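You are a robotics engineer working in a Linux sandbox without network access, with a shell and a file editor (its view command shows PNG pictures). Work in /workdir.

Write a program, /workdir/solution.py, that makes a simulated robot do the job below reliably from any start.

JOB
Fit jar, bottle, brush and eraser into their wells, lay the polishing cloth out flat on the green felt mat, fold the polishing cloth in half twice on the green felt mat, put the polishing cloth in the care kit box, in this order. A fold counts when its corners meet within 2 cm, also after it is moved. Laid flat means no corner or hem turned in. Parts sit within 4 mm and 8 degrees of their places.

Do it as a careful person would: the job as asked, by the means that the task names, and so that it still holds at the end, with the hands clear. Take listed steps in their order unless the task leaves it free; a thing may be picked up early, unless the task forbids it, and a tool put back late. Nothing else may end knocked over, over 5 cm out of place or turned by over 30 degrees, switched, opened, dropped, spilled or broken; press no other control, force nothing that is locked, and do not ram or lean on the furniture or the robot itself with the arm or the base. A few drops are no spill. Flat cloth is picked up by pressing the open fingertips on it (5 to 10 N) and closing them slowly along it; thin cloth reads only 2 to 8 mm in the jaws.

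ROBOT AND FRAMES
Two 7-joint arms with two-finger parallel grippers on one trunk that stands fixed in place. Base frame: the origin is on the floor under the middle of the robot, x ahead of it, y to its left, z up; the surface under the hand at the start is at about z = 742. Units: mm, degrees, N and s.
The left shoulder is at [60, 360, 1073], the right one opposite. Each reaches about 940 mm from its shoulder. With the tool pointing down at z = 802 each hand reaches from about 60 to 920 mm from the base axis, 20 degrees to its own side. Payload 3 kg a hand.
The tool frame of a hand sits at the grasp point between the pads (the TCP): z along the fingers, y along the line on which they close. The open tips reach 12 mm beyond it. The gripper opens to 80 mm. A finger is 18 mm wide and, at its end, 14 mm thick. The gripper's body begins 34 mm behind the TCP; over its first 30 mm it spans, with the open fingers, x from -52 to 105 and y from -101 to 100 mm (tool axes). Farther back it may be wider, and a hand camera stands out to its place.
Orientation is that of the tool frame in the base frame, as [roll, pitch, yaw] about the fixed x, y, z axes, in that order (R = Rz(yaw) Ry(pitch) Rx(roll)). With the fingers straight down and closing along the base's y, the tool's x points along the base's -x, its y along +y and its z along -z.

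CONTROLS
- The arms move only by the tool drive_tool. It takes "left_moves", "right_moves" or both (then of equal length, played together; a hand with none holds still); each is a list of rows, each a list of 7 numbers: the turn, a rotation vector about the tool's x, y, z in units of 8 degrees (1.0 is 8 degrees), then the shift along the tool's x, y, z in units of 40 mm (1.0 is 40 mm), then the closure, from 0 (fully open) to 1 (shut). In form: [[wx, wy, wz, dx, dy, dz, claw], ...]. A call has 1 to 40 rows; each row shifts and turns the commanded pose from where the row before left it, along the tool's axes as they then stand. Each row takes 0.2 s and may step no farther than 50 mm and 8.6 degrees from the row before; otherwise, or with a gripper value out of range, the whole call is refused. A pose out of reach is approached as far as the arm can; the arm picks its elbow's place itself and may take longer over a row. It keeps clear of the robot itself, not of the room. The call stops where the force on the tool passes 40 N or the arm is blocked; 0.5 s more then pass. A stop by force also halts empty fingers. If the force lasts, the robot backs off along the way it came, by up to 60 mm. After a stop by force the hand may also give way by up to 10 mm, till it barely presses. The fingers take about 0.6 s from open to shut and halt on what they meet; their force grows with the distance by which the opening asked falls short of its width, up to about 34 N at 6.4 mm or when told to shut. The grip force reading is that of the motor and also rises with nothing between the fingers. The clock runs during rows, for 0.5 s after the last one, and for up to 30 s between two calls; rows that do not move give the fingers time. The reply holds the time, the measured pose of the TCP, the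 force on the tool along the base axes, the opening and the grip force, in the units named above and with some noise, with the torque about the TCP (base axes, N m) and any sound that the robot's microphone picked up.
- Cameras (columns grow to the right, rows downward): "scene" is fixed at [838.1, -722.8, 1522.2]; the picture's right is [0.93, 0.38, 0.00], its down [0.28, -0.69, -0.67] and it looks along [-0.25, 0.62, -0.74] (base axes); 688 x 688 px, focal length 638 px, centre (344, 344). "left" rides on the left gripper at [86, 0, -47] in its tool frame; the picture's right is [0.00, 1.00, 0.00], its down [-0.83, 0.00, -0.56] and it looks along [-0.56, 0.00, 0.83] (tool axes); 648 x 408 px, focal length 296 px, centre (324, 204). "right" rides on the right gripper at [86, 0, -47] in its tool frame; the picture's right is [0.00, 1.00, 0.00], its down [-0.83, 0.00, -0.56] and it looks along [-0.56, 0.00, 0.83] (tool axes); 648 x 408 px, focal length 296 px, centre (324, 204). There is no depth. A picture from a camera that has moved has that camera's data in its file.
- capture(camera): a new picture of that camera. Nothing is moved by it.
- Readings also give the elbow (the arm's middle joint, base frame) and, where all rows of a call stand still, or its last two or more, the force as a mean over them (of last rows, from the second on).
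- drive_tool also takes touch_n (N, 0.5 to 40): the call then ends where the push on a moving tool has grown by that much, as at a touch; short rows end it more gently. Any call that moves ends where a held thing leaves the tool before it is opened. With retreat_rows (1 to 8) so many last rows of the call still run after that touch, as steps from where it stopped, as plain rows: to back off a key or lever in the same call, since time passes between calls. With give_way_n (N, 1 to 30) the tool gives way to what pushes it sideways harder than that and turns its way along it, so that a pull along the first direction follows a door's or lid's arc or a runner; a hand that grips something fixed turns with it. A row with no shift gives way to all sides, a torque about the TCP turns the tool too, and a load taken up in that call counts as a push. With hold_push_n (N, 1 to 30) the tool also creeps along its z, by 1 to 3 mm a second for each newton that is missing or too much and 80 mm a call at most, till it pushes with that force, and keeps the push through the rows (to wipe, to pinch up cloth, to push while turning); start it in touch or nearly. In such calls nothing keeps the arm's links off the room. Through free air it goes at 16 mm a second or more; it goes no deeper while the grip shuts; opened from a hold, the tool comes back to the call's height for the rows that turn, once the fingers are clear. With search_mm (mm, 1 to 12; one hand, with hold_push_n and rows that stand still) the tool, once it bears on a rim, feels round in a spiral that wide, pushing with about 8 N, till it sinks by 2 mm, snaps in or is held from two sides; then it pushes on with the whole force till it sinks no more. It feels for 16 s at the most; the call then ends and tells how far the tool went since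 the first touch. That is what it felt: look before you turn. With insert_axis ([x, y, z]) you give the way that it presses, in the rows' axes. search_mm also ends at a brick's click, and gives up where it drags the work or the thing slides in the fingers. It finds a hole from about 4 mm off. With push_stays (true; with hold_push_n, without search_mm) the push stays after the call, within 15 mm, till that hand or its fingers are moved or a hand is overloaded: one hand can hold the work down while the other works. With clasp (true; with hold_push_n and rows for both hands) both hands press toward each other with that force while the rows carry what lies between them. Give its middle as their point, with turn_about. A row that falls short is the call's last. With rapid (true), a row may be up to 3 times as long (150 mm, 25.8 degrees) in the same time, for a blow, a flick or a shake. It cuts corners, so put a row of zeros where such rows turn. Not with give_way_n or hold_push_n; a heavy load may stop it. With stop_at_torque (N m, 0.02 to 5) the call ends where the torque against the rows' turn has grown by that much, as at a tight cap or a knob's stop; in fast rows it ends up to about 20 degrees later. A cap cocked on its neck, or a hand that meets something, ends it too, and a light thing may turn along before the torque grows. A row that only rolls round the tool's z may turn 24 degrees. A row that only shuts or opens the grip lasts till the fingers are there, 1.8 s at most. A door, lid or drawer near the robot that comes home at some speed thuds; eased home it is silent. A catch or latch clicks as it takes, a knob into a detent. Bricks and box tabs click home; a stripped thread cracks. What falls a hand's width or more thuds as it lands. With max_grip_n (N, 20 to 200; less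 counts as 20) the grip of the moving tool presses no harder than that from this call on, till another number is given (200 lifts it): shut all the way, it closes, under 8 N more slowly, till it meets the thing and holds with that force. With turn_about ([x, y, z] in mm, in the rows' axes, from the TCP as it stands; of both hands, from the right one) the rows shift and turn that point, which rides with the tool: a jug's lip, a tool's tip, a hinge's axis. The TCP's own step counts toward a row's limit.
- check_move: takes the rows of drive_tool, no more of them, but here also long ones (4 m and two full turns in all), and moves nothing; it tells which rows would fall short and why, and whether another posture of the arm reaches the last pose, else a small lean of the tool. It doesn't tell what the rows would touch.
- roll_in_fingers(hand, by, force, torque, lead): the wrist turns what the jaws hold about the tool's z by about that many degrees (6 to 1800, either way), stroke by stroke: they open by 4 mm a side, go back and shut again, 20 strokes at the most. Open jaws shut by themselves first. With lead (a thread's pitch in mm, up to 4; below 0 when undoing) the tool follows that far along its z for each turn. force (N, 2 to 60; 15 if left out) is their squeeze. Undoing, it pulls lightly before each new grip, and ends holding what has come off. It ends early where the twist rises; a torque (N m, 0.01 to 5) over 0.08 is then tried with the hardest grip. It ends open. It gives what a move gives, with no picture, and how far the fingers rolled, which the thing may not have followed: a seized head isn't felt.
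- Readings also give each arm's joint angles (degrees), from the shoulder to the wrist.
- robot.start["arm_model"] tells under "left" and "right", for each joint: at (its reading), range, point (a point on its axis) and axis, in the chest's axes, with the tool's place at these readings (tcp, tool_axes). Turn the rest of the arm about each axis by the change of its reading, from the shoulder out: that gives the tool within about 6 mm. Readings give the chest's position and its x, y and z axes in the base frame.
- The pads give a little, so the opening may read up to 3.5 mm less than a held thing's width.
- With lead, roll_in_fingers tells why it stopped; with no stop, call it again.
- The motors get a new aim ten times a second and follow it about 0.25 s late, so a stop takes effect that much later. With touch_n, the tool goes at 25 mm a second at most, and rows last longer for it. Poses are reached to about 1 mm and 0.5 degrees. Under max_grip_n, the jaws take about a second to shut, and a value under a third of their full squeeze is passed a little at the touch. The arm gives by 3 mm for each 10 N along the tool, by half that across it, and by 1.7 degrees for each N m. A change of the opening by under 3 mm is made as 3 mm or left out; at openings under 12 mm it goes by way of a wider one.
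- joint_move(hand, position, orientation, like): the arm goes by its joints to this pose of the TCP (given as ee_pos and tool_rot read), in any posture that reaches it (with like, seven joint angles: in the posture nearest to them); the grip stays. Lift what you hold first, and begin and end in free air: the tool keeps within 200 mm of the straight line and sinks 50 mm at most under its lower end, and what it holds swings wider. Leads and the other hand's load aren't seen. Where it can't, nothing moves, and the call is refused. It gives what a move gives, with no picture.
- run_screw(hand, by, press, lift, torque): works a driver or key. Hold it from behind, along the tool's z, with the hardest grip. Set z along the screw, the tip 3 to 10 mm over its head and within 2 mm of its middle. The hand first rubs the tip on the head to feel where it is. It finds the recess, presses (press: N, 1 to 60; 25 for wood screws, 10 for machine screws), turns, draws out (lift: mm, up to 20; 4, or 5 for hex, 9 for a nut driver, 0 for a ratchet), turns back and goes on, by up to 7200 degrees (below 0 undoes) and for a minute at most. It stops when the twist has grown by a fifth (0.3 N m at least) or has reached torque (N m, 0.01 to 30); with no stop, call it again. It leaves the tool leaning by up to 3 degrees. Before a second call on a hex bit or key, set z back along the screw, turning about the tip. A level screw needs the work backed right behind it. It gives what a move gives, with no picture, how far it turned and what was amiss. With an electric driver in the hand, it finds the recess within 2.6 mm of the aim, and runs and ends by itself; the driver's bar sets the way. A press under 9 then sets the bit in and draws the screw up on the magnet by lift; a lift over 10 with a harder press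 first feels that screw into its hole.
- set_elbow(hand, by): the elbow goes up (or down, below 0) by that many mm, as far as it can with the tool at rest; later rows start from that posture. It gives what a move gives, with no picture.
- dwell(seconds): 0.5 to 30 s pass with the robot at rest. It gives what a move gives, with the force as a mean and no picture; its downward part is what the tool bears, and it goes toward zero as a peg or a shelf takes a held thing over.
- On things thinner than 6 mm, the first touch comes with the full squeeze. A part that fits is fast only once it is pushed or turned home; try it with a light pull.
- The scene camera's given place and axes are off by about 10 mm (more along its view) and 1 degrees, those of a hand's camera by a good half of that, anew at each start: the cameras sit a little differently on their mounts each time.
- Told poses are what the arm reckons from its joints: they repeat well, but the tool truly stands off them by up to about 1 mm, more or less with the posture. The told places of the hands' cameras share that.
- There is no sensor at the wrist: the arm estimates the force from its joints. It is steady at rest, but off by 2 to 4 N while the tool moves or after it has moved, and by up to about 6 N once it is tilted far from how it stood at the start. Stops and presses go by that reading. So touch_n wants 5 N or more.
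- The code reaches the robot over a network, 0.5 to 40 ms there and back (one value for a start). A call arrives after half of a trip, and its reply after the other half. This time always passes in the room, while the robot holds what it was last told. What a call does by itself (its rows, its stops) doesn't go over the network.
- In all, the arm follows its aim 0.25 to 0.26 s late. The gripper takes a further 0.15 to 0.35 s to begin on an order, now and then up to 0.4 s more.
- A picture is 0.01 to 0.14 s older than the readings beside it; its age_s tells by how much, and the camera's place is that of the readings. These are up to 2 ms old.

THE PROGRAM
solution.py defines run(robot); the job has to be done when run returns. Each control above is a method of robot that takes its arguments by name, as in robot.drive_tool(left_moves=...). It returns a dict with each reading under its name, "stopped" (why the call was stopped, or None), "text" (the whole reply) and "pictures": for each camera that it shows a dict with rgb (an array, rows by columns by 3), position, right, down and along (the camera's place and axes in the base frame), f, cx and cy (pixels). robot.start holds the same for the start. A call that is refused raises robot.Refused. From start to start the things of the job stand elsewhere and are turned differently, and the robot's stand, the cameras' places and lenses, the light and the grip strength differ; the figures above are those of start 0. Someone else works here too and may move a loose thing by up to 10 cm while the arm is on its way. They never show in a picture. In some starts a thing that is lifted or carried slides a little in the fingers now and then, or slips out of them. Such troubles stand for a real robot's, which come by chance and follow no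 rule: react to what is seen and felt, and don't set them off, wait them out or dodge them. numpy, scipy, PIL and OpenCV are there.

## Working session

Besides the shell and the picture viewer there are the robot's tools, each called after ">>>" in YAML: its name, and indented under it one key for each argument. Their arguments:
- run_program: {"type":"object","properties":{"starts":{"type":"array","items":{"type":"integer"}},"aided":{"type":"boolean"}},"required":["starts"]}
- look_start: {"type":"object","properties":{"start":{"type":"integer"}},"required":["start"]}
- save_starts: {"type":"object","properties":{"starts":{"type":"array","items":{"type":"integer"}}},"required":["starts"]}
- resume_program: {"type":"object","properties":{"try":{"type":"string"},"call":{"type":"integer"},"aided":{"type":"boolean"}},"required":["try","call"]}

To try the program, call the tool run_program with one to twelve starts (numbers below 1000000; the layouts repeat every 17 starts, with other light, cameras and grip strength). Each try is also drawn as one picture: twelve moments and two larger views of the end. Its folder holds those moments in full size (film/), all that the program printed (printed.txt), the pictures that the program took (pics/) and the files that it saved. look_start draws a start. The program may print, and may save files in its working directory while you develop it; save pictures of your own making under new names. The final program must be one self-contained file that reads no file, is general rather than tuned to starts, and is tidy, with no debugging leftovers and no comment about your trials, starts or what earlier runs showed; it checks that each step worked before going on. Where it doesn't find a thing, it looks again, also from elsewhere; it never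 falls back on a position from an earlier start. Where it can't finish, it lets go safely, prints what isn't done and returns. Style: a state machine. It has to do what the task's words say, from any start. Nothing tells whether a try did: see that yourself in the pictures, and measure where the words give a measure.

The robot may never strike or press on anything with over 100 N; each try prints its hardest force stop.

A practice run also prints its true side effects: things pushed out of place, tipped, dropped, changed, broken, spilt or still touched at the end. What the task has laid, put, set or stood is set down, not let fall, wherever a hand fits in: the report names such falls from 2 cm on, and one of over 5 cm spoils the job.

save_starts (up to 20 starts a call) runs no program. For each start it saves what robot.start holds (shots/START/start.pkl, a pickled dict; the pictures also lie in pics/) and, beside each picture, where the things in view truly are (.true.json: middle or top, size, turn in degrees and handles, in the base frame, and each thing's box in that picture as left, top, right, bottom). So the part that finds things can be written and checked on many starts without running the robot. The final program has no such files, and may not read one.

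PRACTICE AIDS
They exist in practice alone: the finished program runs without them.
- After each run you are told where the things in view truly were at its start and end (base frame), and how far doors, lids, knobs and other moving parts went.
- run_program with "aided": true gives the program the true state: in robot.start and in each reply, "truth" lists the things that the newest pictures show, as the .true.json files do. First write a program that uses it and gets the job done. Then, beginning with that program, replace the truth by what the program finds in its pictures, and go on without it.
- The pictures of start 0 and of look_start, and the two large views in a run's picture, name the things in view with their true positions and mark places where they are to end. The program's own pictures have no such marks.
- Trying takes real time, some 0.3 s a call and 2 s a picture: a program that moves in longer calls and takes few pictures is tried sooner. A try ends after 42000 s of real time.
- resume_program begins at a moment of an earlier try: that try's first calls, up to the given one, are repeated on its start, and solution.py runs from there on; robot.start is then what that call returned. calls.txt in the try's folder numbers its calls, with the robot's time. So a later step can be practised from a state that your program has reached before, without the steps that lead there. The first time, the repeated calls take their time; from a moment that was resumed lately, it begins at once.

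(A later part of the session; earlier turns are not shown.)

>>> run_program:
  starts: [49,50,51,52,53,54,55,56,57,58,59,60]
  aided: true

```text
start 49: the program ran to its end; ended at 342 s after 249 calls; force stops 0; side effects: none; picture: runs/069_start49/film.png
truly, at the start (base frame, mm): shoe cream jar middle [718.0, -70.0, 763.0], turned -51.0 degrees; sole wash bottle middle [577.0, 77.0, 788.0], turned -21.0 degrees; polish brush middle [578.0, -12.0, 760.0], turned -5.0 degrees; suede eraser middle [709.0, 53.0, 758.0], turned -177.0 degrees; polishing cloth middle [725.0, 266.0, 753.0], its own corners [[624.0, 358.0, 744.0], [546.0, 249.0, 743.0], [830.0, 206.0, 743.0], [899.0, 296.0, 750.0]], 39% lying open; green felt mat top [710.0, 35.0, 742.0], turned 90.0 degrees; care kit box top [616.0, -270.0, 746.0], turned -90.0 degrees; care kit box middle [655.0, -270.0, 755.0], turned -90.0 degrees; number one cube middle [580.0, 590.0, 754.0], turned -96.0 degrees; harbour style block middle [642.0, 595.0, 754.0], turned -87.0 degrees
truly, at the end (base frame, mm): shoe cream jar middle [756.0, -205.0, 771.0], turned -52.0 degrees; sole wash bottle middle [757.0, -262.0, 796.0], turned -22.0 degrees; polish brush middle [771.0, -328.0, 768.0], turned 90.0 degrees; suede eraser middle [735.0, -328.0, 766.0], turned 90.0 degrees; polishing cloth middle [621.0, -282.0, 751.0], its own corners [[560.0, -192.0, 749.0], [581.0, -190.0, 751.0], [562.0, -206.0, 751.0], [556.0, -204.0, 747.0]], 29% lying open; green felt mat top [710.0, 35.0, 742.0], turned 90.0 degrees; care kit box top [615.0, -270.0, 746.0], turned -90.0 degrees; number one cube middle [580.0, 590.0, 754.0], turned -96.0 degrees; harbour style block middle [642.0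, 595.0, 754.0], turned -87.0 degrees; care kit box middle [654.0, -270.0, 755.0], turned -90.0 degrees
VARIANT 18 24 42 0
survey choose_part take_part carry_part insert_part insert_part let_go choose_part take_part carry_part insert_part let_go choose_part take_part carry_part insert_part let_go choose_part take_part carry_part insert_part let_go choose_part study_cloth smooth_cloth study_cloth smooth_cloth study_cloth centre_cloth study_cloth fold_once turn_strip fold_twice turn_packet stow_cloth check_all

start 50: the program ran to its end; ended at 483 s after 321 calls; force stops 0; side effects: none; picture: runs/069_start50/film.png
truly, at the start (base frame, mm): shoe cream jar middle [576.0, -161.0, 763.0], turned -24.0 degrees; sole wash bottle middle [564.0, -26.0, 788.0], turned 89.0 degrees; polish brush middle [755.0, -20.0, 760.0], turned 97.0 degrees; suede eraser middle [730.0, -126.0, 758.0], turned -45.0 degrees; polishing cloth middle [741.0, 130.0, 753.0], its own corners [[636.0, 217.0, 744.0], [563.0, 106.0, 743.0], [849.0, 75.0, 743.0], [914.0, 169.0, 750.0]], 39% lying open; green felt mat top [710.0, -65.0, 742.0], turned 90.0 degrees; care kit box top [616.0, -370.0, 746.0], turned -90.0 degrees; care kit box middle [655.0, -370.0, 755.0], turned -90.0 degrees; harbour style block middle [642.0, 495.0, 754.0], turned -87.0 degrees; number one cube middle [580.0, 490.0, 754.0], turned -96.0 degrees; sale header middle [780.0, 510.0, 781.0], turned -90.0 degrees; header rack middle [780.0, 510.0, 750.0], turned -90.0 degrees
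truly, at the end (base frame, mm): shoe cream jar middle [755.0, -304.0, 771.0], turned -21.0 degrees; sole wash bottle middle [756.0, -362.0, 796.0], turned 90.0 degrees; polish brush middle [771.0, -429.0, 768.0], turned 90.0 degrees; suede eraser middle [734.0, -428.0, 766.0], turned -90.0 degrees; polishing cloth middle [622.0, -389.0, 753.0], its own corners [[561.0, -312.0, 749.0], [567.0, -312.0, 752.0], [542.0, -315.0, 749.0], [559.0, -308.0, 747.0]], 28% lying open; green felt mat top [710.0, -65.0, 742.0], turned 90.0 degrees; care kit box top [615.0, -370.0, 746.0], turned -90.0 degrees; number one cube middle [580.0, 490.0, 754.0], turned -96.0 degrees; dune style block middle [580.0, 580.0, 754.0], turned -90.0 degrees; harbour style block middle [642.0, 495.0, 754.0], turned -87.0 degrees; number zero cube middle [642.0, 580.0, 754.0], turned -82.0 degrees; care kit box middle [654.0, -370.0, 755.0], turned -90.0 degrees; meadow style block middle [704.0, 580.0, 754.0], turned -88.0 degrees; sale header middle [780.0, 510.0, 781.0], turned -90.0 degrees; header rack middle [780.0, 510.0, 750.0], turned -90.0 degrees
VARIANT 18 20 52 0
survey choose_part take_part choose_part inspect_part choose_part take_part carry_part insert_part let_go choose_part take_part carry_part insert_part let_go choose_part take_part carry_part insert_part let_go choose_part take_part carry_part insert_part let_go choose_part study_cloth smooth_cloth study_cloth smooth_cloth study_cloth centre_cloth study_cloth fold_once turn_strip fold_twice fold_twice fold_twice fold_twice turn_packet stow_cloth check_all

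start 51: the program ran to its end; ended at 496 s after 337 calls; force stops 0; side effects: none; picture: runs/069_start51/film.png
truly, at the start (base frame, mm): shoe cream jar middle [779.0, 176.0, 763.0], turned 117.0 degrees; sole wash bottle middle [700.0, -105.0, 788.0], turned -44.0 degrees; polish brush middle [730.0, 13.0, 760.0], turned -164.0 degrees; suede eraser middle [550.0, 39.0, 758.0], turned -73.0 degrees; polishing cloth middle [722.0, 338.0, 753.0], its own corners [[606.0, 411.0, 744.0], [550.0, 291.0, 743.0], [836.0, 298.0, 743.0], [887.0, 401.0, 749.0]], 40% lying open; green felt mat top [710.0, 35.0, 742.0], turned 90.0 degrees; care kit box top [616.0, -270.0, 746.0], turned -90.0 degrees; care kit box middle [655.0, -270.0, 755.0], turned -90.0 degrees
truly, at the end (base frame, mm): shoe cream jar middle [757.0, -204.0, 771.0], turned 136.0 degrees; sole wash bottle middle [758.0, -262.0, 796.0], turned -43.0 degrees; polish brush middle [772.0, -328.0, 768.0], turned -90.0 degrees; suede eraser middle [735.0, -328.0, 766.0], turned -90.0 degrees; polishing cloth middle [627.0, -268.0, 753.0], its own corners [[558.0, -191.0, 749.0], [614.0, -171.0, 762.0], [554.0, -194.0, 750.0], [554.0, -193.0, 747.0]], 31% lying open; green felt mat top [710.0, 35.0, 742.0], turned 90.0 degrees; care kit box top [616.0, -270.0, 746.0], turned -90.0 degrees; care kit box middle [655.0, -270.0, 755.0], turned -90.0 degrees
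VARIANT 18 24 32 12
survey choose_part take_part carry_part stand_part let_go choose_part inspect_part choose_part take_part carry_part insert_part let_go choose_part take_part carry_part insert_part let_go choose_part take_part carry_part insert_part let_go choose_part take_part carry_part insert_part let_go choose_part study_cloth smooth_cloth study_cloth smooth_cloth study_cloth centre_cloth study_cloth fold_once turn_strip fold_twice fold_twice fold_twice fold_twice turn_packet stow_cloth check_all Stopped: the cloth was not found

start 52: the program ran to its end; ended at 371 s after 254 calls; force stops 0; side effects: none; picture: runs/069_start52/film.png
truly, at the start (base frame, mm): shoe cream jar middle [771.0, 137.0, 763.0], turned 8.0 degrees; sole wash bottle middle [644.0, 92.0, 788.0], turned 176.0 degrees; polish brush middle [727.0, -63.0, 760.0], turned -42.0 degrees; suede eraser middle [636.0, -26.0, 758.0], turned 113.0 degrees; polishing cloth middle [732.0, 289.0, 753.0], its own corners [[635.0, 385.0, 744.0], [553.0, 282.0, 743.0], [834.0, 224.0, 743.0], [907.0, 314.0, 749.0]], 39% lying open; green felt mat top [710.0, 35.0, 742.0], turned 90.0 degrees; care kit box top [616.0, -270.0, 746.0], turned -90.0 degrees; care kit box middle [655.0, -270.0, 755.0], turned -90.0 degrees
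truly, at the end (base frame, mm): shoe cream jar middle [758.0, -204.0, 771.0], turned -3.0 degrees; sole wash bottle middle [758.0, -261.0, 796.0], turned 176.0 degrees; polish brush middle [773.0, -328.0, 768.0], turned -90.0 degrees; suede eraser middle [736.0, -328.0, 766.0], turned 91.0 degrees; polishing cloth middle [614.0, -259.0, 754.0], its own corners [[568.0, -175.0, 749.0], [548.0, -171.0, 767.0], [530.0, -200.0, 747.0], [560.0, -190.0, 747.0]], 32% lying open; green felt mat top [710.0, 35.0, 742.0], turned 90.0 degrees; care kit box top [616.0, -270.0, 746.0], turned -90.0 degrees; number one cube middle [580.0, 590.0, 754.0], turned -96.0 degrees; harbour style block middle [642.0, 595.0, 754.0], turned -87.0 degrees; dune style block middle [580.0, 680.0, 754.0], turned -90.0 degrees; care kit box middle [655.0, -270.0, 755.0], turned -90.0 degrees; number zero cube middle [642.0, 680.0, 754.0], turned -82.0 degrees
VARIANT 18 20 42 12
survey choose_part take_part carry_part stand_part let_go choose_part inspect_part choose_part take_part carry_part insert_part let_go choose_part take_part carry_part insert_part let_go choose_part take_part carry_part insert_part let_go choose_part take_part carry_part insert_part let_go choose_part study_cloth smooth_cloth study_cloth smooth_cloth study_cloth centre_cloth study_cloth fold_once turn_strip fold_twice turn_packet stow_cloth check_all

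start 53: the program ran to its end; ended at 341 s after 240 calls; force stops 0; side effects: none; picture: runs/069_start53/film.png
truly, at the start (base frame, mm): shoe cream jar middle [651.0, -90.0, 763.0], turned 116.0 degrees; sole wash bottle middle [700.0, 81.0, 788.0], turned -176.0 degrees; polish brush middle [536.0, -148.0, 760.0], turned -88.0 degrees; suede eraser middle [670.0, -206.0, 758.0], turned -46.0 degrees; polishing cloth middle [694.0, 240.0, 753.0], its own corners [[586.0, 324.0, 744.0], [517.0, 210.0, 743.0], [804.0, 189.0, 743.0], [865.0, 286.0, 746.0]], 40% lying open; green felt mat top [710.0, -65.0, 742.0], turned 90.0 degrees; care kit box top [616.0, -370.0, 746.0], turned -90.0 degrees; care kit box middle [655.0, -370.0, 755.0], turned -90.0 degrees; number one cube middle [580.0, 490.0, 754.0], turned -96.0 degrees; harbour style block middle [642.0, 495.0, 754.0], turned -87.0 degrees
truly, at the end (base frame, mm): shoe cream jar middle [757.0, -304.0, 771.0], turned 116.0 degrees; sole wash bottle middle [757.0, -361.0, 796.0], turned -176.0 degrees; polish brush middle [773.0, -428.0, 768.0], turned -90.0 degrees; suede eraser middle [735.0, -428.0, 766.0], turned 90.0 degrees; polishing cloth middle [609.0, -383.0, 753.0], its own corners [[548.0, -307.0, 749.0], [534.0, -302.0, 751.0], [525.0, -324.0, 748.0], [547.0, -313.0, 747.0]], 29% lying open; green felt mat top [710.0, -65.0, 742.0], turned 90.0 degrees; care kit box top [616.0, -370.0, 746.0], turned -90.0 degrees; care kit box middle [655.0, -370.0, 755.0], turned -90.0 degrees
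VARIANT 18 24 52 12
survey choose_part take_part carry_part insert_part let_go choose_part take_part carry_part insert_part let_go choose_part take_part carry_part insert_part let_go choose_part take_part carry_part insert_part let_go choose_part study_cloth smooth_cloth study_cloth smooth_cloth study_cloth centre_cloth study_cloth fold_once turn_strip fold_twice turn_packet stow_cloth check_all

start 54: the program ran to its end; ended at 504 s after 352 calls; force stops 0; side effects: none; picture: runs/069_start54/film.png
truly, at the start (base frame, mm): shoe cream jar middle [721.0, 160.0, 763.0], turned -170.0 degrees; sole wash bottle middle [563.0, -6.0, 788.0], turned 32.0 degrees; polish brush middle [727.0, 20.0, 760.0], turned -111.0 degrees; suede eraser middle [626.0, 75.0, 758.0], turned 134.0 degrees; polishing cloth middle [723.0, 269.0, 753.0], its own corners [[615.0, 352.0, 744.0], [546.0, 240.0, 743.0], [833.0, 218.0, 743.0], [892.0, 317.0, 747.0]], 38% lying open; green felt mat top [710.0, 35.0, 742.0], turned 90.0 degrees; care kit box top [616.0, -270.0, 746.0], turned -90.0 degrees; care kit box middle [655.0, -270.0, 755.0], turned -90.0 degrees; number one cube middle [580.0, 590.0, 754.0], turned -96.0 degrees; harbour style block middle [642.0, 595.0, 754.0], turned -87.0 degrees; sale header middle [780.0, 610.0, 781.0], turned -90.0 degrees
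truly, at the end (base frame, mm): shoe cream jar middle [757.0, -206.0, 771.0], turned -168.0 degrees; sole wash bottle middle [757.0, -263.0, 796.0], turned 32.0 degrees; polish brush middle [774.0, -329.0, 768.0], turned -90.0 degrees; suede eraser middle [735.0, -329.0, 766.0], turned 90.0 degrees; polishing cloth middle [620.0, -272.0, 751.0], its own corners [[551.0, -198.0, 749.0], [553.0, -194.0, 752.0], [548.0, -201.0, 752.0], [552.0, -198.0, 747.0]], 28% lying open; green felt mat top [710.0, 35.0, 742.0], turned 90.0 degrees; care kit box top [616.0, -270.0, 746.0], turned -90.0 degrees; number one cube middle [580.0, 590.0, 754.0], turned -96.0 degrees; harbour style block middle [642.0, 595.0, 754.0], turned -87.0 degrees; dune style block middle [580.0, 680.0, 754.0], turned -90.0 degrees; care kit box middle [655.0, -271.0, 755.0], turned -90.0 degrees; number zero cube middle [642.0, 680.0, 754.0], turned -82.0 degrees
VARIANT 21 20 32 0
survey choose_part take_part let_go choose_part inspect_part choose_part take_part carry_part insert_part carry_part stand_part let_go choose_part inspect_part choose_part take_part carry_part insert_part let_go choose_part take_part carry_part insert_part let_go choose_part take_part carry_part insert_part let_go choose_part take_part carry_part let_go choose_part inspect_part choose_part take_part carry_part stand_part let_go choose_part inspect_part choose_part take_part carry_part insert_part let_go choose_part study_cloth smooth_cloth study_cloth smooth_cloth study_cloth centre_cloth study_cloth fold_once turn_strip fold_twice fold_twice turn_packet stow_cloth check_all

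start 55: the program ran to its end; ended at 92 s after 70 calls; force stops 0; side effects: none; picture: runs/069_start55/film.png
truly, at the start (base frame, mm): shoe cream jar middle [574.0, 50.0, 763.0], turned 173.0 degrees; sole wash bottle middle [753.0, 34.0, 788.0], turned 107.0 degrees; polish brush middle [727.0, -106.0, 760.0], turned 113.0 degrees; suede eraser middle [575.0, -182.0, 758.0], turned 45.0 degrees; polishing cloth middle [705.0, 216.0, 753.0], its own corners [[593.0, 294.0, 744.0], [530.0, 177.0, 743.0], [818.0, 170.0, 743.0], [873.0, 269.0, 750.0]], 38% lying open; green felt mat top [710.0, -65.0, 742.0], turned 90.0 degrees; care kit box top [616.0, -370.0, 746.0], turned -90.0 degrees; care kit box middle [655.0, -370.0, 755.0], turned -90.0 degrees; number one cube middle [580.0, 490.0, 754.0], turned -96.0 degrees; harbour style block middle [642.0, 495.0, 754.0], turned -87.0 degrees; sale header middle [780.0, 510.0, 781.0], turned -90.0 degrees
truly, at the end (base frame, mm): shoe cream jar middle [758.0, -304.0, 771.0], turned 173.0 degrees; sole wash bottle middle [944.0, -220.0, 758.0], turned 118.0 degrees; polish brush middle [727.0, -106.0, 760.0], turned 113.0 degrees; suede eraser middle [575.0, -182.0, 758.0], turned 45.0 degrees; polishing cloth middle [705.0, 216.0, 753.0], its own corners [[593.0, 294.0, 744.0], [530.0, 177.0, 743.0], [818.0, 170.0, 743.0], [873.0, 269.0, 750.0]], 38% lying open; green felt mat top [710.0, -65.0, 742.0], turned 90.0 degrees; care kit box top [616.0, -370.0, 746.0], turned -90.0 degrees; number one cube middle [580.0, 490.0, 754.0], turned -96.0 degrees; dune style block middle [580.0, 580.0, 754.0], turned -90.0 degrees; harbour style block middle [642.0, 495.0, 754.0], turned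 -87.0 degrees; number zero cube middle [642.0, 580.0, 754.0], turned -82.0 degrees; care kit box middle [655.0, -370.0, 755.0], turned -90.0 degrees; meadow style block middle [704.0, 580.0, 754.0], turned -88.0 degrees; sale header middle [780.0, 510.0, 781.0], turned -90.0 degrees; header rack middle [780.0, 510.0, 750.0], turned -90.0 degrees
VARIANT 21 24 42 0
survey choose_part take_part carry_part insert_part let_go choose_part take_part carry_part let_go choose_part inspect_part choose_part take_part Stopped: no hand can take the bottle

start 56: the program ran to its end; ended at 414 s after 319 calls; force stops 0; side effects: none; picture: runs/069_start56/film.png
truly, at the start (base frame, mm): shoe cream jar middle [588.0, 87.0, 763.0], turned 40.0 degrees; sole wash bottle middle [768.0, -9.0, 788.0], turned -25.0 degrees; polish brush middle [497.0, -53.0, 760.0], turned 88.0 degrees; suede eraser middle [638.0, 172.0, 758.0], turned -173.0 degrees; polishing cloth middle [704.0, 322.0, 753.0], its own corners [[604.0, 415.0, 744.0], [526.0, 306.0, 743.0], [809.0, 261.0, 743.0], [877.0, 353.0, 747.0]], 39% lying open; green felt mat top [710.0, 35.0, 742.0], turned 90.0 degrees; care kit box top [616.0, -270.0, 746.0], turned -90.0 degrees; care kit box middle [655.0, -270.0, 755.0], turned -90.0 degrees; number one cube middle [580.0, 590.0, 754.0], turned -96.0 degrees; harbour style block middle [642.0, 595.0, 754.0], turned -87.0 degrees
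truly, at the end (base frame, mm): shoe cream jar middle [757.0, -204.0, 771.0], turned 39.0 degrees; sole wash bottle middle [756.0, -262.0, 796.0], turned -25.0 degrees; polish brush middle [771.0, -329.0, 768.0], turned 90.0 degrees; suede eraser middle [734.0, -328.0, 766.0], turned 90.0 degrees; polishing cloth middle [620.0, -290.0, 751.0], its own corners [[556.0, -214.0, 750.0], [551.0, -215.0, 752.0], [549.0, -217.0, 753.0], [559.0, -212.0, 747.0]], 28% lying open; green felt mat top [710.0, 35.0, 742.0], turned 90.0 degrees; care kit box top [615.0, -270.0, 746.0], turned -90.0 degrees; care kit box middle [654.0, -270.0, 755.0], turned -90.0 degrees
VARIANT 21 20 52 0
survey choose_part take_part carry_part insert_part let_go choose_part take_part carry_part insert_part let_go choose_part take_part carry_part insert_part insert_part insert_part insert_part insert_part insert_part insert_part insert_part let_go choose_part take_part carry_part insert_part insert_part insert_part insert_part insert_part let_go choose_part study_cloth smooth_cloth study_cloth smooth_cloth study_cloth centre_cloth study_cloth fold_once turn_strip fold_twice turn_packet stow_cloth check_all

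start 57: the program ran to its end; ended at 341 s after 236 calls; force stops 0; side effects: none; picture: runs/069_start57/film.png
truly, at the start (base frame, mm): shoe cream jar middle [612.0, 60.0, 763.0], turned 175.0 degrees; sole wash bottle middle [605.0, -69.0, 788.0], turned 27.0 degrees; polish brush middle [724.0, -10.0, 760.0], turned 103.0 degrees; suede eraser middle [579.0, -191.0, 758.0], turned 137.0 degrees; polishing cloth middle [695.0, 200.0, 753.0], its own corners [[602.0, 300.0, 744.0], [516.0, 198.0, 743.0], [795.0, 133.0, 743.0], [871.0, 218.0, 750.0]], 39% lying open; green felt mat top [710.0, -65.0, 742.0], turned 90.0 degrees; care kit box top [616.0, -370.0, 746.0], turned -90.0 degrees; care kit box middle [655.0, -370.0, 755.0], turned -90.0 degrees; number one cube middle [580.0, 490.0, 754.0], turned -96.0 degrees
truly, at the end (base frame, mm): shoe cream jar middle [757.0, -305.0, 771.0], turned 175.0 degrees; sole wash bottle middle [757.0, -362.0, 796.0], turned 22.0 degrees; polish brush middle [773.0, -428.0, 768.0], turned 89.0 degrees; suede eraser middle [734.0, -428.0, 766.0], turned -90.0 degrees; polishing cloth middle [615.0, -362.0, 753.0], its own corners [[548.0, -280.0, 749.0], [550.0, -280.0, 752.0], [533.0, -309.0, 751.0], [546.0, -294.0, 747.0]], 27% lying open; green felt mat top [710.0, -65.0, 742.0], turned 90.0 degrees; care kit box top [616.0, -370.0, 746.0], turned -90.0 degrees; care kit box middle [655.0, -370.0, 755.0], turned -90.0 degrees; sale header middle [780.0, 510.0, 781.0], turned -90.0 degrees; header rack middle [780.0, 510.0, 750.0], turned -90.0 degrees
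VARIANT 11 24 32 12
survey choose_part take_part carry_part insert_part let_go choose_part take_part carry_part insert_part let_go choose_part take_part carry_part insert_part let_go choose_part take_part carry_part insert_part let_go choose_part study_cloth smooth_cloth study_cloth smooth_cloth study_cloth centre_cloth study_cloth fold_once turn_strip fold_twice turn_packet stow_cloth check_all

start 58: the program ran to its end; ended at 336 s after 239 calls; force stops 0; side effects: none; picture: runs/069_start58/film.png
truly, at the start (base frame, mm): shoe cream jar middle [579.0, 15.0, 763.0], turned 118.0 degrees; sole wash bottle middle [666.0, -115.0, 788.0], turned -130.0 degrees; polish brush middle [592.0, -186.0, 760.0], turned 101.0 degrees; suede eraser middle [764.0, -23.0, 758.0], turned 144.0 degrees; polishing cloth middle [734.0, 223.0, 753.0], its own corners [[631.0, 314.0, 744.0], [555.0, 206.0, 743.0], [839.0, 164.0, 743.0], [907.0, 258.0, 749.0]], 39% lying open; green felt mat top [710.0, -65.0, 742.0], turned 90.0 degrees; care kit box top [616.0, -370.0, 746.0], turned -90.0 degrees; care kit box middle [655.0, -370.0, 755.0], turned -90.0 degrees; number one cube middle [580.0, 490.0, 754.0], turned -96.0 degrees; harbour style block middle [642.0, 495.0, 754.0], turned -87.0 degrees
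truly, at the end (base frame, mm): shoe cream jar middle [757.0, -304.0, 771.0], turned 118.0 degrees; sole wash bottle middle [757.0, -362.0, 796.0], turned -130.0 degrees; polish brush middle [774.0, -427.0, 768.0], turned 90.0 degrees; suede eraser middle [736.0, -428.0, 766.0], turned 91.0 degrees; polishing cloth middle [576.0, -4.0, 751.0], its own corners [[649.0, 35.0, 743.0], [670.0, 63.0, 743.0], [632.0, 92.0, 743.0], [648.0, 26.0, 743.0]], 30% lying open; green felt mat top [710.0, -65.0, 742.0], turned 90.0 degrees; care kit box top [616.0, -370.0, 746.0], turned -90.0 degrees; care kit box middle [655.0, -370.0, 755.0], turned -90.0 degrees; sale header middle [780.0, 510.0, 781.0], turned -90.0 degrees
VARIANT 11 20 42 12
survey choose_part take_part carry_part insert_part let_go choose_part take_part carry_part insert_part let_go choose_part take_part carry_part insert_part let_go choose_part take_part carry_part insert_part let_go choose_part study_cloth smooth_cloth study_cloth smooth_cloth study_cloth centre_cloth study_cloth fold_once turn_strip fold_twice fold_twice Stopped: the second fold is not neat

start 59: the program ran to its end; ended at 354 s after 238 calls; force stops 0; side effects: none; picture: runs/069_start59/film.png
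truly, at the start (base frame, mm): shoe cream jar middle [708.0, 9.0, 763.0], turned -91.0 degrees; sole wash bottle middle [650.0, 121.0, 788.0], turned -131.0 degrees; polish brush middle [580.0, 39.0, 760.0], turned 120.0 degrees; suede eraser middle [791.0, -45.0, 758.0], turned 76.0 degrees; polishing cloth middle [785.0, 337.0, 753.0], its own corners [[663.0, 399.0, 744.0], [617.0, 274.0, 743.0], [902.0, 307.0, 743.0], [945.0, 412.0, 750.0]], 39% lying open; green felt mat top [760.0, 35.0, 742.0], turned 90.0 degrees; care kit box top [666.0, -270.0, 746.0], turned -90.0 degrees; care kit box middle [705.0, -270.0, 755.0], turned -90.0 degrees
truly, at the end (base frame, mm): shoe cream jar middle [808.0, -203.0, 771.0], turned -91.0 degrees; sole wash bottle middle [809.0, -261.0, 796.0], turned -131.0 degrees; polish brush middle [823.0, -328.0, 768.0], turned 90.0 degrees; suede eraser middle [786.0, -328.0, 766.0], turned 90.0 degrees; polishing cloth middle [669.0, -281.0, 754.0], its own corners [[610.0, -197.0, 747.0], [616.0, -196.0, 750.0], [589.0, -218.0, 747.0], [603.0, -213.0, 747.0]], 28% lying open; green felt mat top [760.0, 35.0, 742.0], turned 90.0 degrees; care kit box top [667.0, -270.0, 746.0], turned -90.0 degrees; care kit box middle [706.0, -270.0, 755.0], turned -90.0 degrees
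VARIANT 11 24 52 12
survey choose_part take_part carry_part insert_part let_go choose_part take_part carry_part insert_part let_go choose_part take_part carry_part insert_part let_go choose_part take_part carry_part insert_part let_go choose_part study_cloth smooth_cloth study_cloth smooth_cloth study_cloth centre_cloth study_cloth fold_once turn_strip fold_twice turn_packet stow_cloth check_all

start 60: the program ran to its end; ended at 435 s after 271 calls; force stops 0; side effects: none; picture: runs/069_start60/film.png
truly, at the start (base frame, mm): shoe cream jar middle [517.0, 17.0, 763.0], turned 84.0 degrees; sole wash bottle middle [618.0, -121.0, 788.0], turned 137.0 degrees; polish brush middle [494.0, -106.0, 760.0], turned -112.0 degrees; suede eraser middle [749.0, -63.0, 758.0], turned -33.0 degrees; polishing cloth middle [725.0, 167.0, 753.0], its own corners [[631.0, 265.0, 744.0], [546.0, 163.0, 743.0], [826.0, 99.0, 743.0], [900.0, 189.0, 748.0]], 39% lying open; green felt mat top [710.0, -115.0, 742.0], turned 90.0 degrees; care kit box top [616.0, -420.0, 746.0], turned -90.0 degrees; care kit box middle [655.0, -420.0, 755.0], turned -90.0 degrees; number one cube middle [580.0, 440.0, 754.0], turned -96.0 degrees; harbour style block middle [642.0, 445.0, 754.0], turned -87.0 degrees
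truly, at the end (base frame, mm): shoe cream jar middle [758.0, -354.0, 771.0], turned 88.0 degrees; sole wash bottle middle [759.0, -411.0, 796.0], turned 137.0 degrees; polish brush middle [774.0, -478.0, 768.0], turned -90.0 degrees; suede eraser middle [736.0, -478.0, 766.0], turned -90.0 degrees; polishing cloth middle [627.0, -34.0, 753.0], its own corners [[699.0, -7.0, 743.0], [736.0, -129.0, 753.0], [678.0, 66.0, 745.0], [667.0, 75.0, 743.0]], 34% lying open; green felt mat top [710.0, -115.0, 742.0], turned 90.0 degrees; care kit box top [617.0, -420.0, 746.0], turned -90.0 degrees; number one cube middle [580.0, 440.0, 754.0], turned -96.0 degrees; dune style block middle [580.0, 530.0, 754.0], turned -90.0 degrees; harbour style block middle [642.0, 445.0, 754.0], turned -87.0 degrees; number zero cube middle [642.0, 530.0, 754.0], turned -82.0 degrees; care kit box middle [656.0, -420.0, 755.0], turned -90.0 degrees; meadow style block middle [704.0, 530.0, 754.0], turned -88.0 degrees; sale header middle [780.0, 460.0, 781.0], turned -90.0 degrees; header rack middle [780.0, 460.0, 750.0], turned -90.0 degrees
VARIANT 18 20 32 0
survey choose_part take_part carry_part insert_part let_go choose_part take_part carry_part insert_part let_go choose_part take_part carry_part insert_part let_go choose_part take_part carry_part insert_part let_go choose_part study_cloth smooth_cloth study_cloth smooth_cloth study_cloth centre_cloth study_cloth fold_once turn_strip fold_twice fold_twice fold_twice fold_twice Stopped: the second fold is not neat
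```

```bash
cd /workdir && cat m_head.py m_motion.py m_things.py m_plan.py
```

```text
import math
from collections import Counter
from copy import copy
from dataclasses import dataclass
from functools import cache, cached_property
from itertools import product

import cv2
import numpy as np
from scipy import ndimage
from scipy.optimize import least_squares
from scipy.spatial.transform import Rotation

# ---------------------------------------------------------------------------
# Poses and motion
#
# A pose is [x, y, z, yaw, pitch, roll]. All zero angles: fingers down, closing
# along the base's y, camera on the robot's side. Pitch swings the fingertips
# away from the camera, roll swings them to the left.
# ---------------------------------------------------------------------------

HANDS = ("left", "right")
FINGERS_DOWN = np.diag([-1.0, 1.0, -1.0])
FULL_OPENING = 80.0
TIP_LENGTH = 12.0
TRAVEL_Z = 890.0
UP = np.array([0.0, 0.0, 1.0])


def vec(*values):
    return np.array(values, float)


def unit(v):
    return v / (np.linalg.norm(v, axis=-1, keepdims=True) + 1e-9)


def heading(degrees):
    return vec(math.cos(math.radians(degrees)), math.sin(math.radians(degrees)))


def bearing(v):
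    return math.degrees(math.atan2(v[1], v[0]))


def wrap(degrees, period=360.0):
    return (degrees + period / 2) % period - period / 2


def turned(yaw, pitch=0.0, roll=0.0):
    return Rotation.from_euler("ZYX", [yaw, -pitch, roll], degrees=True).as_matrix()


def tool_axes(pose):
    return turned(*pose[3:]) @ FINGERS_DOWN


def pose_from(position, axes, near_yaw):
    yaw, pitch, roll = Rotation.from_matrix(axes @ FINGERS_DOWN).as_euler("ZYX", degrees=True)
    return vec(*position, near_yaw + wrap(yaw - near_yaw), -pitch, roll)


def raised(pose, by):
    return pose + vec(0, 0, by, 0, 0, 0)


def at_height(pose, z):
    return raised(pose, z - pose[2])


class Arms:
    """Drives both arms through base-frame poses and keeps their last readings."""

    def __init__(self, robot):
        self.robot = robot
        self.reading = robot.start
        self.aim = {hand: np.zeros(6) for hand in HANDS}
        self.aim = {hand: self.pose(hand) for hand in HANDS}
        self.gap = {hand: self.opening(hand) for hand in HANDS}

    def pose(self, hand):
        axes = Rotation.from_euler("xyz", self.reading[hand + "_tool_rot"], degrees=True).as_matrix()
        return pose_from(self.reading[hand + "_ee_pos"], axes, self.aim[hand][3])

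    def opening(self, hand):
        return self.reading[hand + "_opening"]

    def force(self, hand):
        return np.array(self.reading[hand + "_force"], float)

    def rows(self, start, poses, gaps):
        rows = []
        for pose, gap in zip(poses, gaps):
            axes = tool_axes(start)
            turn = Rotation.from_matrix(axes.T @ tool_axes(pose)).as_rotvec(degrees=True) / 8
            shift = axes.T @ (pose[:3] - start[:3]) / 40
            rows.append([*turn.tolist(), *shift.tolist(), float(np.clip(1 - gap / FULL_OPENING, 0, 1))])
            start = pose
        return rows

    def play(self, paths, gaps=None, **options):
        """Runs one pose a row for each hand in paths. Returns why it stopped, or None."""
        count = len(next(iter(paths.values())))
        gaps = {hand: np.broadcast_to((gaps or {}).get(hand, self.gap[hand]), count) for hand in paths}
        for first in range(0, count, 40):
            part = slice(first, first + 40)
            moves = {hand + "_moves": self.rows(self.aim[hand], paths[hand][part], gaps[hand][part])
                     for hand in paths}
            self.reading = self.robot.drive_tool(**moves, **options)
            stopped = self.reading["stopped"] or ("out of reach" in self.reading["text"] and "out of reach")
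            for hand in paths:
                self.aim[hand] = np.array(paths[hand][part][-1], float)
                self.gap[hand] = float(gaps[hand][part][-1])
                if stopped or "hold_push_n" in options:
                    self.aim[hand] = self.pose(hand)
                    self.aim[hand][2] -= 0.3 * max(0.0, self.force(hand)[2])
            if stopped:
                return stopped
        return None

    def move(self, routes, step=45.0, turn=8.0, rest=1, gaps=None, **options):
        """Moves hands along straight legs, in step with each other; routes holds each hand's waypoints."""
        routes = {hand: np.vstack([self.aim[hand], route]) for hand, route in routes.items()}
        paths = {hand: [] for hand in routes}
        for leg in range(len(next(iter(routes.values()))) - 1):
            changes = [route[leg + 1] - route[leg] for route in routes.values()]
            count = max(max(np.linalg.norm(c[:3]) / step, np.linalg.norm(c[3:]) / turn) for c in changes)
            count = math.ceil(count - 1e-6)
            for hand, route in routes.items():
                paths[hand] += list(np.linspace(route[leg], route[leg + 1], count + 1)[1:])
        for hand, path in paths.items():
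            path += [routes[hand][-1]] * (rest if path else max(rest, 1))
        return self.play(paths, gaps, **options)

    def go(self, hand, *waypoints, gap=None, **options):
        return self.move({hand: waypoints}, gaps=None if gap is None else {hand: gap}, **options)

    def travel(self, targets, gaps=None, height=TRAVEL_Z):
        """Brings empty hands to their targets: up, across and down."""
        self.move({hand: [at_height(self.aim[hand], max(self.aim[hand][2], height))] for hand in targets}, step=35)
        for hand in targets:
            self.aim[hand] = self.pose(hand)
        above = {hand: [at_height(pose, max(pose[2], height))] for hand, pose in targets.items()}
        if self.move(above, gaps=gaps):
            self.move(above, gaps=gaps)
        if any(pose[2] < height for pose in targets.values()):
            self.move({hand: [pose] for hand, pose in targets.items()}, step=35)

    def set_gap(self, gaps, rows=1, **options):
        """Opens or shuts fingers evenly over so many rows, with the tools at rest."""
        ramps = {hand: np.linspace(min(self.opening(hand), FULL_OPENING), gap, rows + 1)[1:]
                 for hand, gap in gaps.items()}
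        return self.play({hand: [self.aim[hand]] * rows for hand in gaps}, ramps, **options)

    def home_in(self, hand, pose, point=(0, 0, 0), tolerance=0.4, tries=5):
        """Corrects the aim until a point (tool frame) of the measured pose is over its place at pose."""
        wanted = pose[:3] + tool_axes(pose) @ point
        for _ in range(tries):
            now = self.pose(hand)
            miss = vec(*(wanted - now[:3] - tool_axes(now) @ point), *(pose[3:] - now[3:]))
            if np.linalg.norm(miss[:2]) < tolerance and abs(miss[3]) < 0.4:
                break
            self.go(hand, self.aim[hand] + miss * vec(0.8, 0.8, 0.5, 0.8, 0.3, 0.3), rest=1)
        return np.linalg.norm(miss[:2])


SHOULDERS = {"left": vec(60, 360, 1073), "right": vec(60, -360, 1073)}
WRIST_REACH = 706.0
YAW_RANGE = {"left": (-195.0, 105.0), "right": (-105.0, 195.0)}


def reach_margin(hand, pose):
    """How far (mm) the wrist is from full stretch; negative too where the last joint runs out."""
    along = tool_axes(pose)[:, 2]
    outward = pose[:3] - 207 * along - SHOULDERS[hand]
    wrist = outward - 88 * unit(outward - along * (outward @ along))
    low, high = YAW_RANGE[hand]
    twist = pose[3] - bearing(outward)
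    return min(WRIST_REACH - np.linalg.norm(wrist), 2 * (twist - low), 2 * (high - twist))


# ---------------------------------------------------------------------------
# The things of the job
# ---------------------------------------------------------------------------

MAT_Z = 742.0
MAT_SIZE = (420.0, 900.0)
BOX_SIZE = (286.0, 206.0)
BOX_INSIDE = (282.0, 200.4)
BOX_TOP = 768.0
INSERT_TOP = 764.0
WELL_FLOOR = 750.0
TRAY_FLOOR = 746.0
TRAY_CENTRE = (-39.0, 0.0)
TRAY_SIZE = (200.0, 198.0)
WELL_PLAY = 1.2
UPRIGHT = 5.0


class Frame:
    """Place and orientation of a rigid thing."""

    def __init__(self, origin, axes):
        self.origin, self.axes = np.array(origin, float), axes

    @staticmethod
    def upright(x, y, z, yaw):
        return Frame((x, y, z), turned(yaw))

    @staticmethod
    def of_tool(pose):
        return Frame(pose[:3], tool_axes(pose))

    def __call__(self, points):
        return np.asarray(points, float) @ self.axes.T + self.origin

    def __matmul__(self, other):
        return Frame(self(other.origin), self.axes @ other.axes)

    def inverse(self):
        return Frame(-self.origin @ self.axes, self.axes.T)

    def nudged(self, change):
        """Shifted along (mm) and turned about (degrees) its own axes."""
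        return self @ Frame(change[:3], Rotation.from_rotvec(change[3:6], degrees=True).as_matrix())

    def as_pose(self, near_yaw):
        return pose_from(self.origin, self.axes, near_yaw)

    @property
    def yaw(self):
        return bearing(self.axes[:, 0])

    @property
    def tilt(self):
        return math.degrees(math.acos(np.clip(self.axes[2, 2], -1, 1)))


@dataclass(frozen=True)
class Part:
    """A part's own frame has its origin in the middle of its foot, x along its length."""
    name: str
    size: tuple
    round: bool
    well: tuple
    grip_height: float
    grip_turn: float
    grip_shifts: tuple
    pitches: tuple

    @property
    def middle(self):
        return vec(0, 0, self.size[2] / 2)

    def span(self, grip):
        """The part's width between the fingers; grip is the tool's frame in the part's."""
        return np.abs(grip.axes[:, 1]) @ self.size

    def seat(self, box):
        return box @ Frame.upright(*self.well, WELL_FLOOR - MAT_Z, 90)


JAR = Part("jar", (50, 50, 43), True, (102, 66), 35, 0, (0,), (0, 10, 20))
BOTTLE = Part("bottle", (34, 34, 92), True, (102, 8), 62, 0, (0,), (0, 10, 20))
BRUSH = Part("brush", (72, 28, 36), False, (118, -58), 33, 0, (-12, -18), (0, 10, 20))
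ERASER = Part("eraser", (50, 18, 32), False, (80, -58), 35, 90, (0,), (28, -30))
PARTS = (JAR, BOTTLE, BRUSH, ERASER)
# ---------------------------------------------------------------------------
# Room for the hand
# ---------------------------------------------------------------------------


def lattice(xs, ys, zs):
    return np.stack(np.meshgrid(xs, ys, zs), -1).reshape(-1, 3).astype(float)


HAND_BODY = np.vstack([lattice((-22, 0, 22), np.linspace(-101, 101, 17), (-34, -55, -80)),
                       lattice((-52, -37), np.linspace(-20, 20, 4), (-34, -70)),
                       lattice(np.linspace(40, 105, 6), np.linspace(-22, 22, 5), (-34,)),
                       lattice((-50, 0, 50), (-50, 0, 50), (-110, -160, -210))])


def finger_points(gap):
    half = np.vstack([lattice((-9, 0, 9), (gap / 2, gap / 2 + 14), (TIP_LENGTH, 0)),
                      lattice((-11, 11), (gap / 2 + 20,), (-14,)), lattice((-13, 13), (gap / 2 + 32,), (-30,))])
    return np.vstack([half, half * (1, -1, 1)])


@dataclass
class Obstacle:
    """An upright prism with a rounded rectangle for its footprint."""
    place: Frame
    half: tuple
    radius: float
    top: float

    @staticmethod
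    def of_part(part, place):
        if part.round and place.tilt < UPRIGHT:
            return Obstacle(place, (0, 0), part.size[0] / 2, place.origin[2] + part.size[2])
        halves = place.axes * part.size / 2
        longest = halves[:, np.argmax(np.linalg.norm(halves[:2], axis=0))]
        middle = Frame.upright(*place(part.middle), bearing(longest))
        extent = np.abs(middle.axes.T @ halves).sum(axis=1)
        return Obstacle(middle, extent[:2], 0, middle.origin[2] + extent[2])

    def beside(self, points):
        local = np.abs(self.place.inverse()(points)[..., :2]) - self.half
        return np.linalg.norm(np.maximum(local, 0), axis=-1) - self.radius

    def distance(self, points):
        return np.maximum(self.beside(points), points[..., 2] - self.top)


def box_obstacles(box):
    length, width = BOX_SIZE
    walls = [((side * length / 2, 0), (0, width / 2)) for side in (-1, 1)]
    walls += [((0, side * width / 2), (length / 2, 0)) for side in (-1, 1)]
    return [Obstacle(box @ Frame.upright(*middle, 0, 0), half, 3, BOX_TOP) for middle, half in walls] + [
        Obstacle(box @ Frame.upright(101, 0, 0, 0), (40, width / 2), 0, INSERT_TOP),
        Obstacle(box, (length / 2, width / 2), 0, TRAY_FLOOR)]


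def clearance(points, obstacles):
    return min(obstacle.distance(points).min() for obstacle in obstacles)


def hand_clearance(pose, gap, obstacles):
    points = Frame.of_tool(pose)(np.vstack([HAND_BODY, finger_points(gap)]))
    return min(clearance(points, obstacles), points[:, 2].min() - MAT_Z)


def open_gap(part, grip):
    return min(FULL_OPENING, part.span(grip) + 22)


def corners(part):
    length, width, height = part.size
    return lattice((-length / 2, length / 2), (-width / 2, width / 2), (0, height))


def standing_grips(part, place):
    """Ways to hold a standing part: each the part's place and the tool's frame on it."""
    for turn, shift, pitch in product(range(0, 360, 15 if part.round else 180), part.grip_shifts, part.pitches):
        grip = Frame.of_tool(vec(shift, 0, part.grip_height, part.grip_turn, pitch, 0))
        yield place @ Frame.upright(0, 0, 0, turn), grip


def fallen_grips(part, place):
    """Slanting holds across a level width of a fallen part, from which the wrist can stand it up."""
    for spin, turn in product((0, 180), (0,) if part.round else (0, 90)):
        side = place @ Frame.upright(0, 0, 0, spin)
        if abs((side.axes @ turned(turn))[2, 1]) > 0.5:
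            continue
        for shift, drop, pitch in product((-8, 0, 8), (2, 10, 22), range(-65, 66, 10)):
            grip = Frame.of_tool(vec(*heading(turn) * shift, part.size[2] - drop, turn, pitch, 0))
            if (side @ grip).axes[2, 2] < -0.6 and grip.inverse()(corners(part))[:, 2].min() > -31:
                yield side, grip


def reachable_pose(hand, tool):
    """The tool frame as a pose whose yaw lies in the middle of the hand's range."""
    return tool.as_pose(bearing(tool.origin - SHOULDERS[hand]) + sum(YAW_RANGE[hand]) / 2)


def ease(hand, pose, gap, obstacles, room):
    """How comfortable a pose is; below zero where it can't be taken."""
    return min(reach_margin(hand, pose) / 30, (hand_clearance(pose, gap, obstacles) - room) / (2 * room), 1.0)


def best_release(hand, part, grip, goal, obstacles, from_yaw, may_lean=False):
    """The easiest pose that stands a part, held by grip, on goal; it may lean where it rights itself."""
    lean = 0.5 * math.degrees(math.atan2(min(part.size[:2]), part.size[2]))
    choices = []
    for turn, tilt in product(range(0, 360, 15 if part.round else 180), (0, lean, -lean) if may_lean else (0,)):
        place = (goal @ Frame.upright(0, 0, 0, turn)).nudged(vec(0, 0, 0, *tilt * grip.axes[:, 1]))
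        place.origin[2] += goal.origin[2] - place(corners(part))[:, 2].min()
        pose = reachable_pose(hand, place @ grip)
        comfort = ease(hand, pose, part.span(grip) + 6, obstacles, 1.5)
        choices.append((comfort - abs(pose[3] - from_yaw) / 2000 - abs(tilt) / 100, pose))
    return max(choices, key=lambda choice: choice[0])


def best_transfer(hand, part, place, goal, obstacles):
    """The grasp pose and the grip that make both taking and setting down easiest, or None."""
    fallen = place.tilt > UPRIGHT
    choices = []
    for side, grip in (fallen_grips if fallen else standing_grips)(part, place):
        grasp = reachable_pose(hand, side @ grip)
        taking = ease(hand, grasp, open_gap(part, grip), obstacles, 1.5 if fallen else 4.0)
        if taking > 0:
            outward = bearing(grasp[:2] - SHOULDERS[hand][:2])
            shallow = np.linalg.norm(grip.origin - part.middle) / 40 * fallen
            choices.append((taking - shallow - abs(grasp[4]) / 200 - abs(grasp[3] - outward) / 2000, grasp, side, grip))
    best = None
    for taking, grasp, side, grip in sorted(choices, key=lambda choice: -choice[0])[:40]:
        setting, _ = best_release(hand, part, grip, goal, obstacles, grasp[3], fallen)
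        if setting > -0.1 and (best is None or taking + setting > best[0]):
            best = (taking + setting, grasp, side, grip)
    return best and best[1:]


STEEP = (-20, -10, 0, 10, 20)
SLANTING = (15, 5, -5, -20)


def look_pose(hand, target, height, yaw, pitches=STEEP):
    """A pose at that height from which the hand's camera sees target above the fingers."""
    for pitch in pitches:
        axes = tool_axes(vec(0, 0, 0, yaw, pitch, 0))
        lens, ray = axes @ (86, 0, -47), axes @ (-0.44, 0, 0.9)
        position = vec(*target, MAT_Z) - ray * (MAT_Z - height - lens[2]) / ray[2] - lens
        pose = vec(*position, yaw, pitch, 0)
        if reach_margin(hand, pose) > 8:
            break
    return pose


def low_route(hand, start, end, cargo, obstacles, headroom=15.0):
    """Poses from over start to over end that keep a load (points in the tool frame) as low as things allow."""
    body = np.vstack([HAND_BODY, finger_points(50), cargo])
    middle = (start + end) / 2
    best = None
    for detour in [(0, 0), *product((-180, -120, -60, 60, 120), (-120, 0, 120))]:
        via = middle + vec(*detour, 0, 0, 0, 0)
        legs = [np.linspace(a, b, 2 + int(np.linalg.norm((b - a) * (1, 1, 0, 4, 4, 4)) / 22))[:-1]
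                for a, b in ((start, via), (via, end))]
        poses = np.vstack([*legs, end])
        margins = [reach_margin(hand, pose) for pose in poses]
        if best and min(margins) < min(0, margins[0], margins[-1]) - 3:
            continue
        points = np.array([Frame.of_tool(pose)(body) for pose in poses])
        lifts = MAT_Z - points[..., 2].min(axis=1)
        for obstacle in obstacles:
            lifts = np.maximum(lifts, np.where(obstacle.beside(points) < 20, obstacle.top - points[..., 2], -np.inf).max(axis=1))
        apart = np.abs(np.subtract.outer(*[np.arange(len(poses))] * 2))
        poses[:, 2] = (poses[:, 2] + lifts + headroom - 22 * np.maximum(apart - 1, 0)).max(axis=1)
        cost = np.sum(poses[:, 2] - start[2] + 10)
        if best is None or cost < best[0]:
            best = cost, poses
    return best[1]
```

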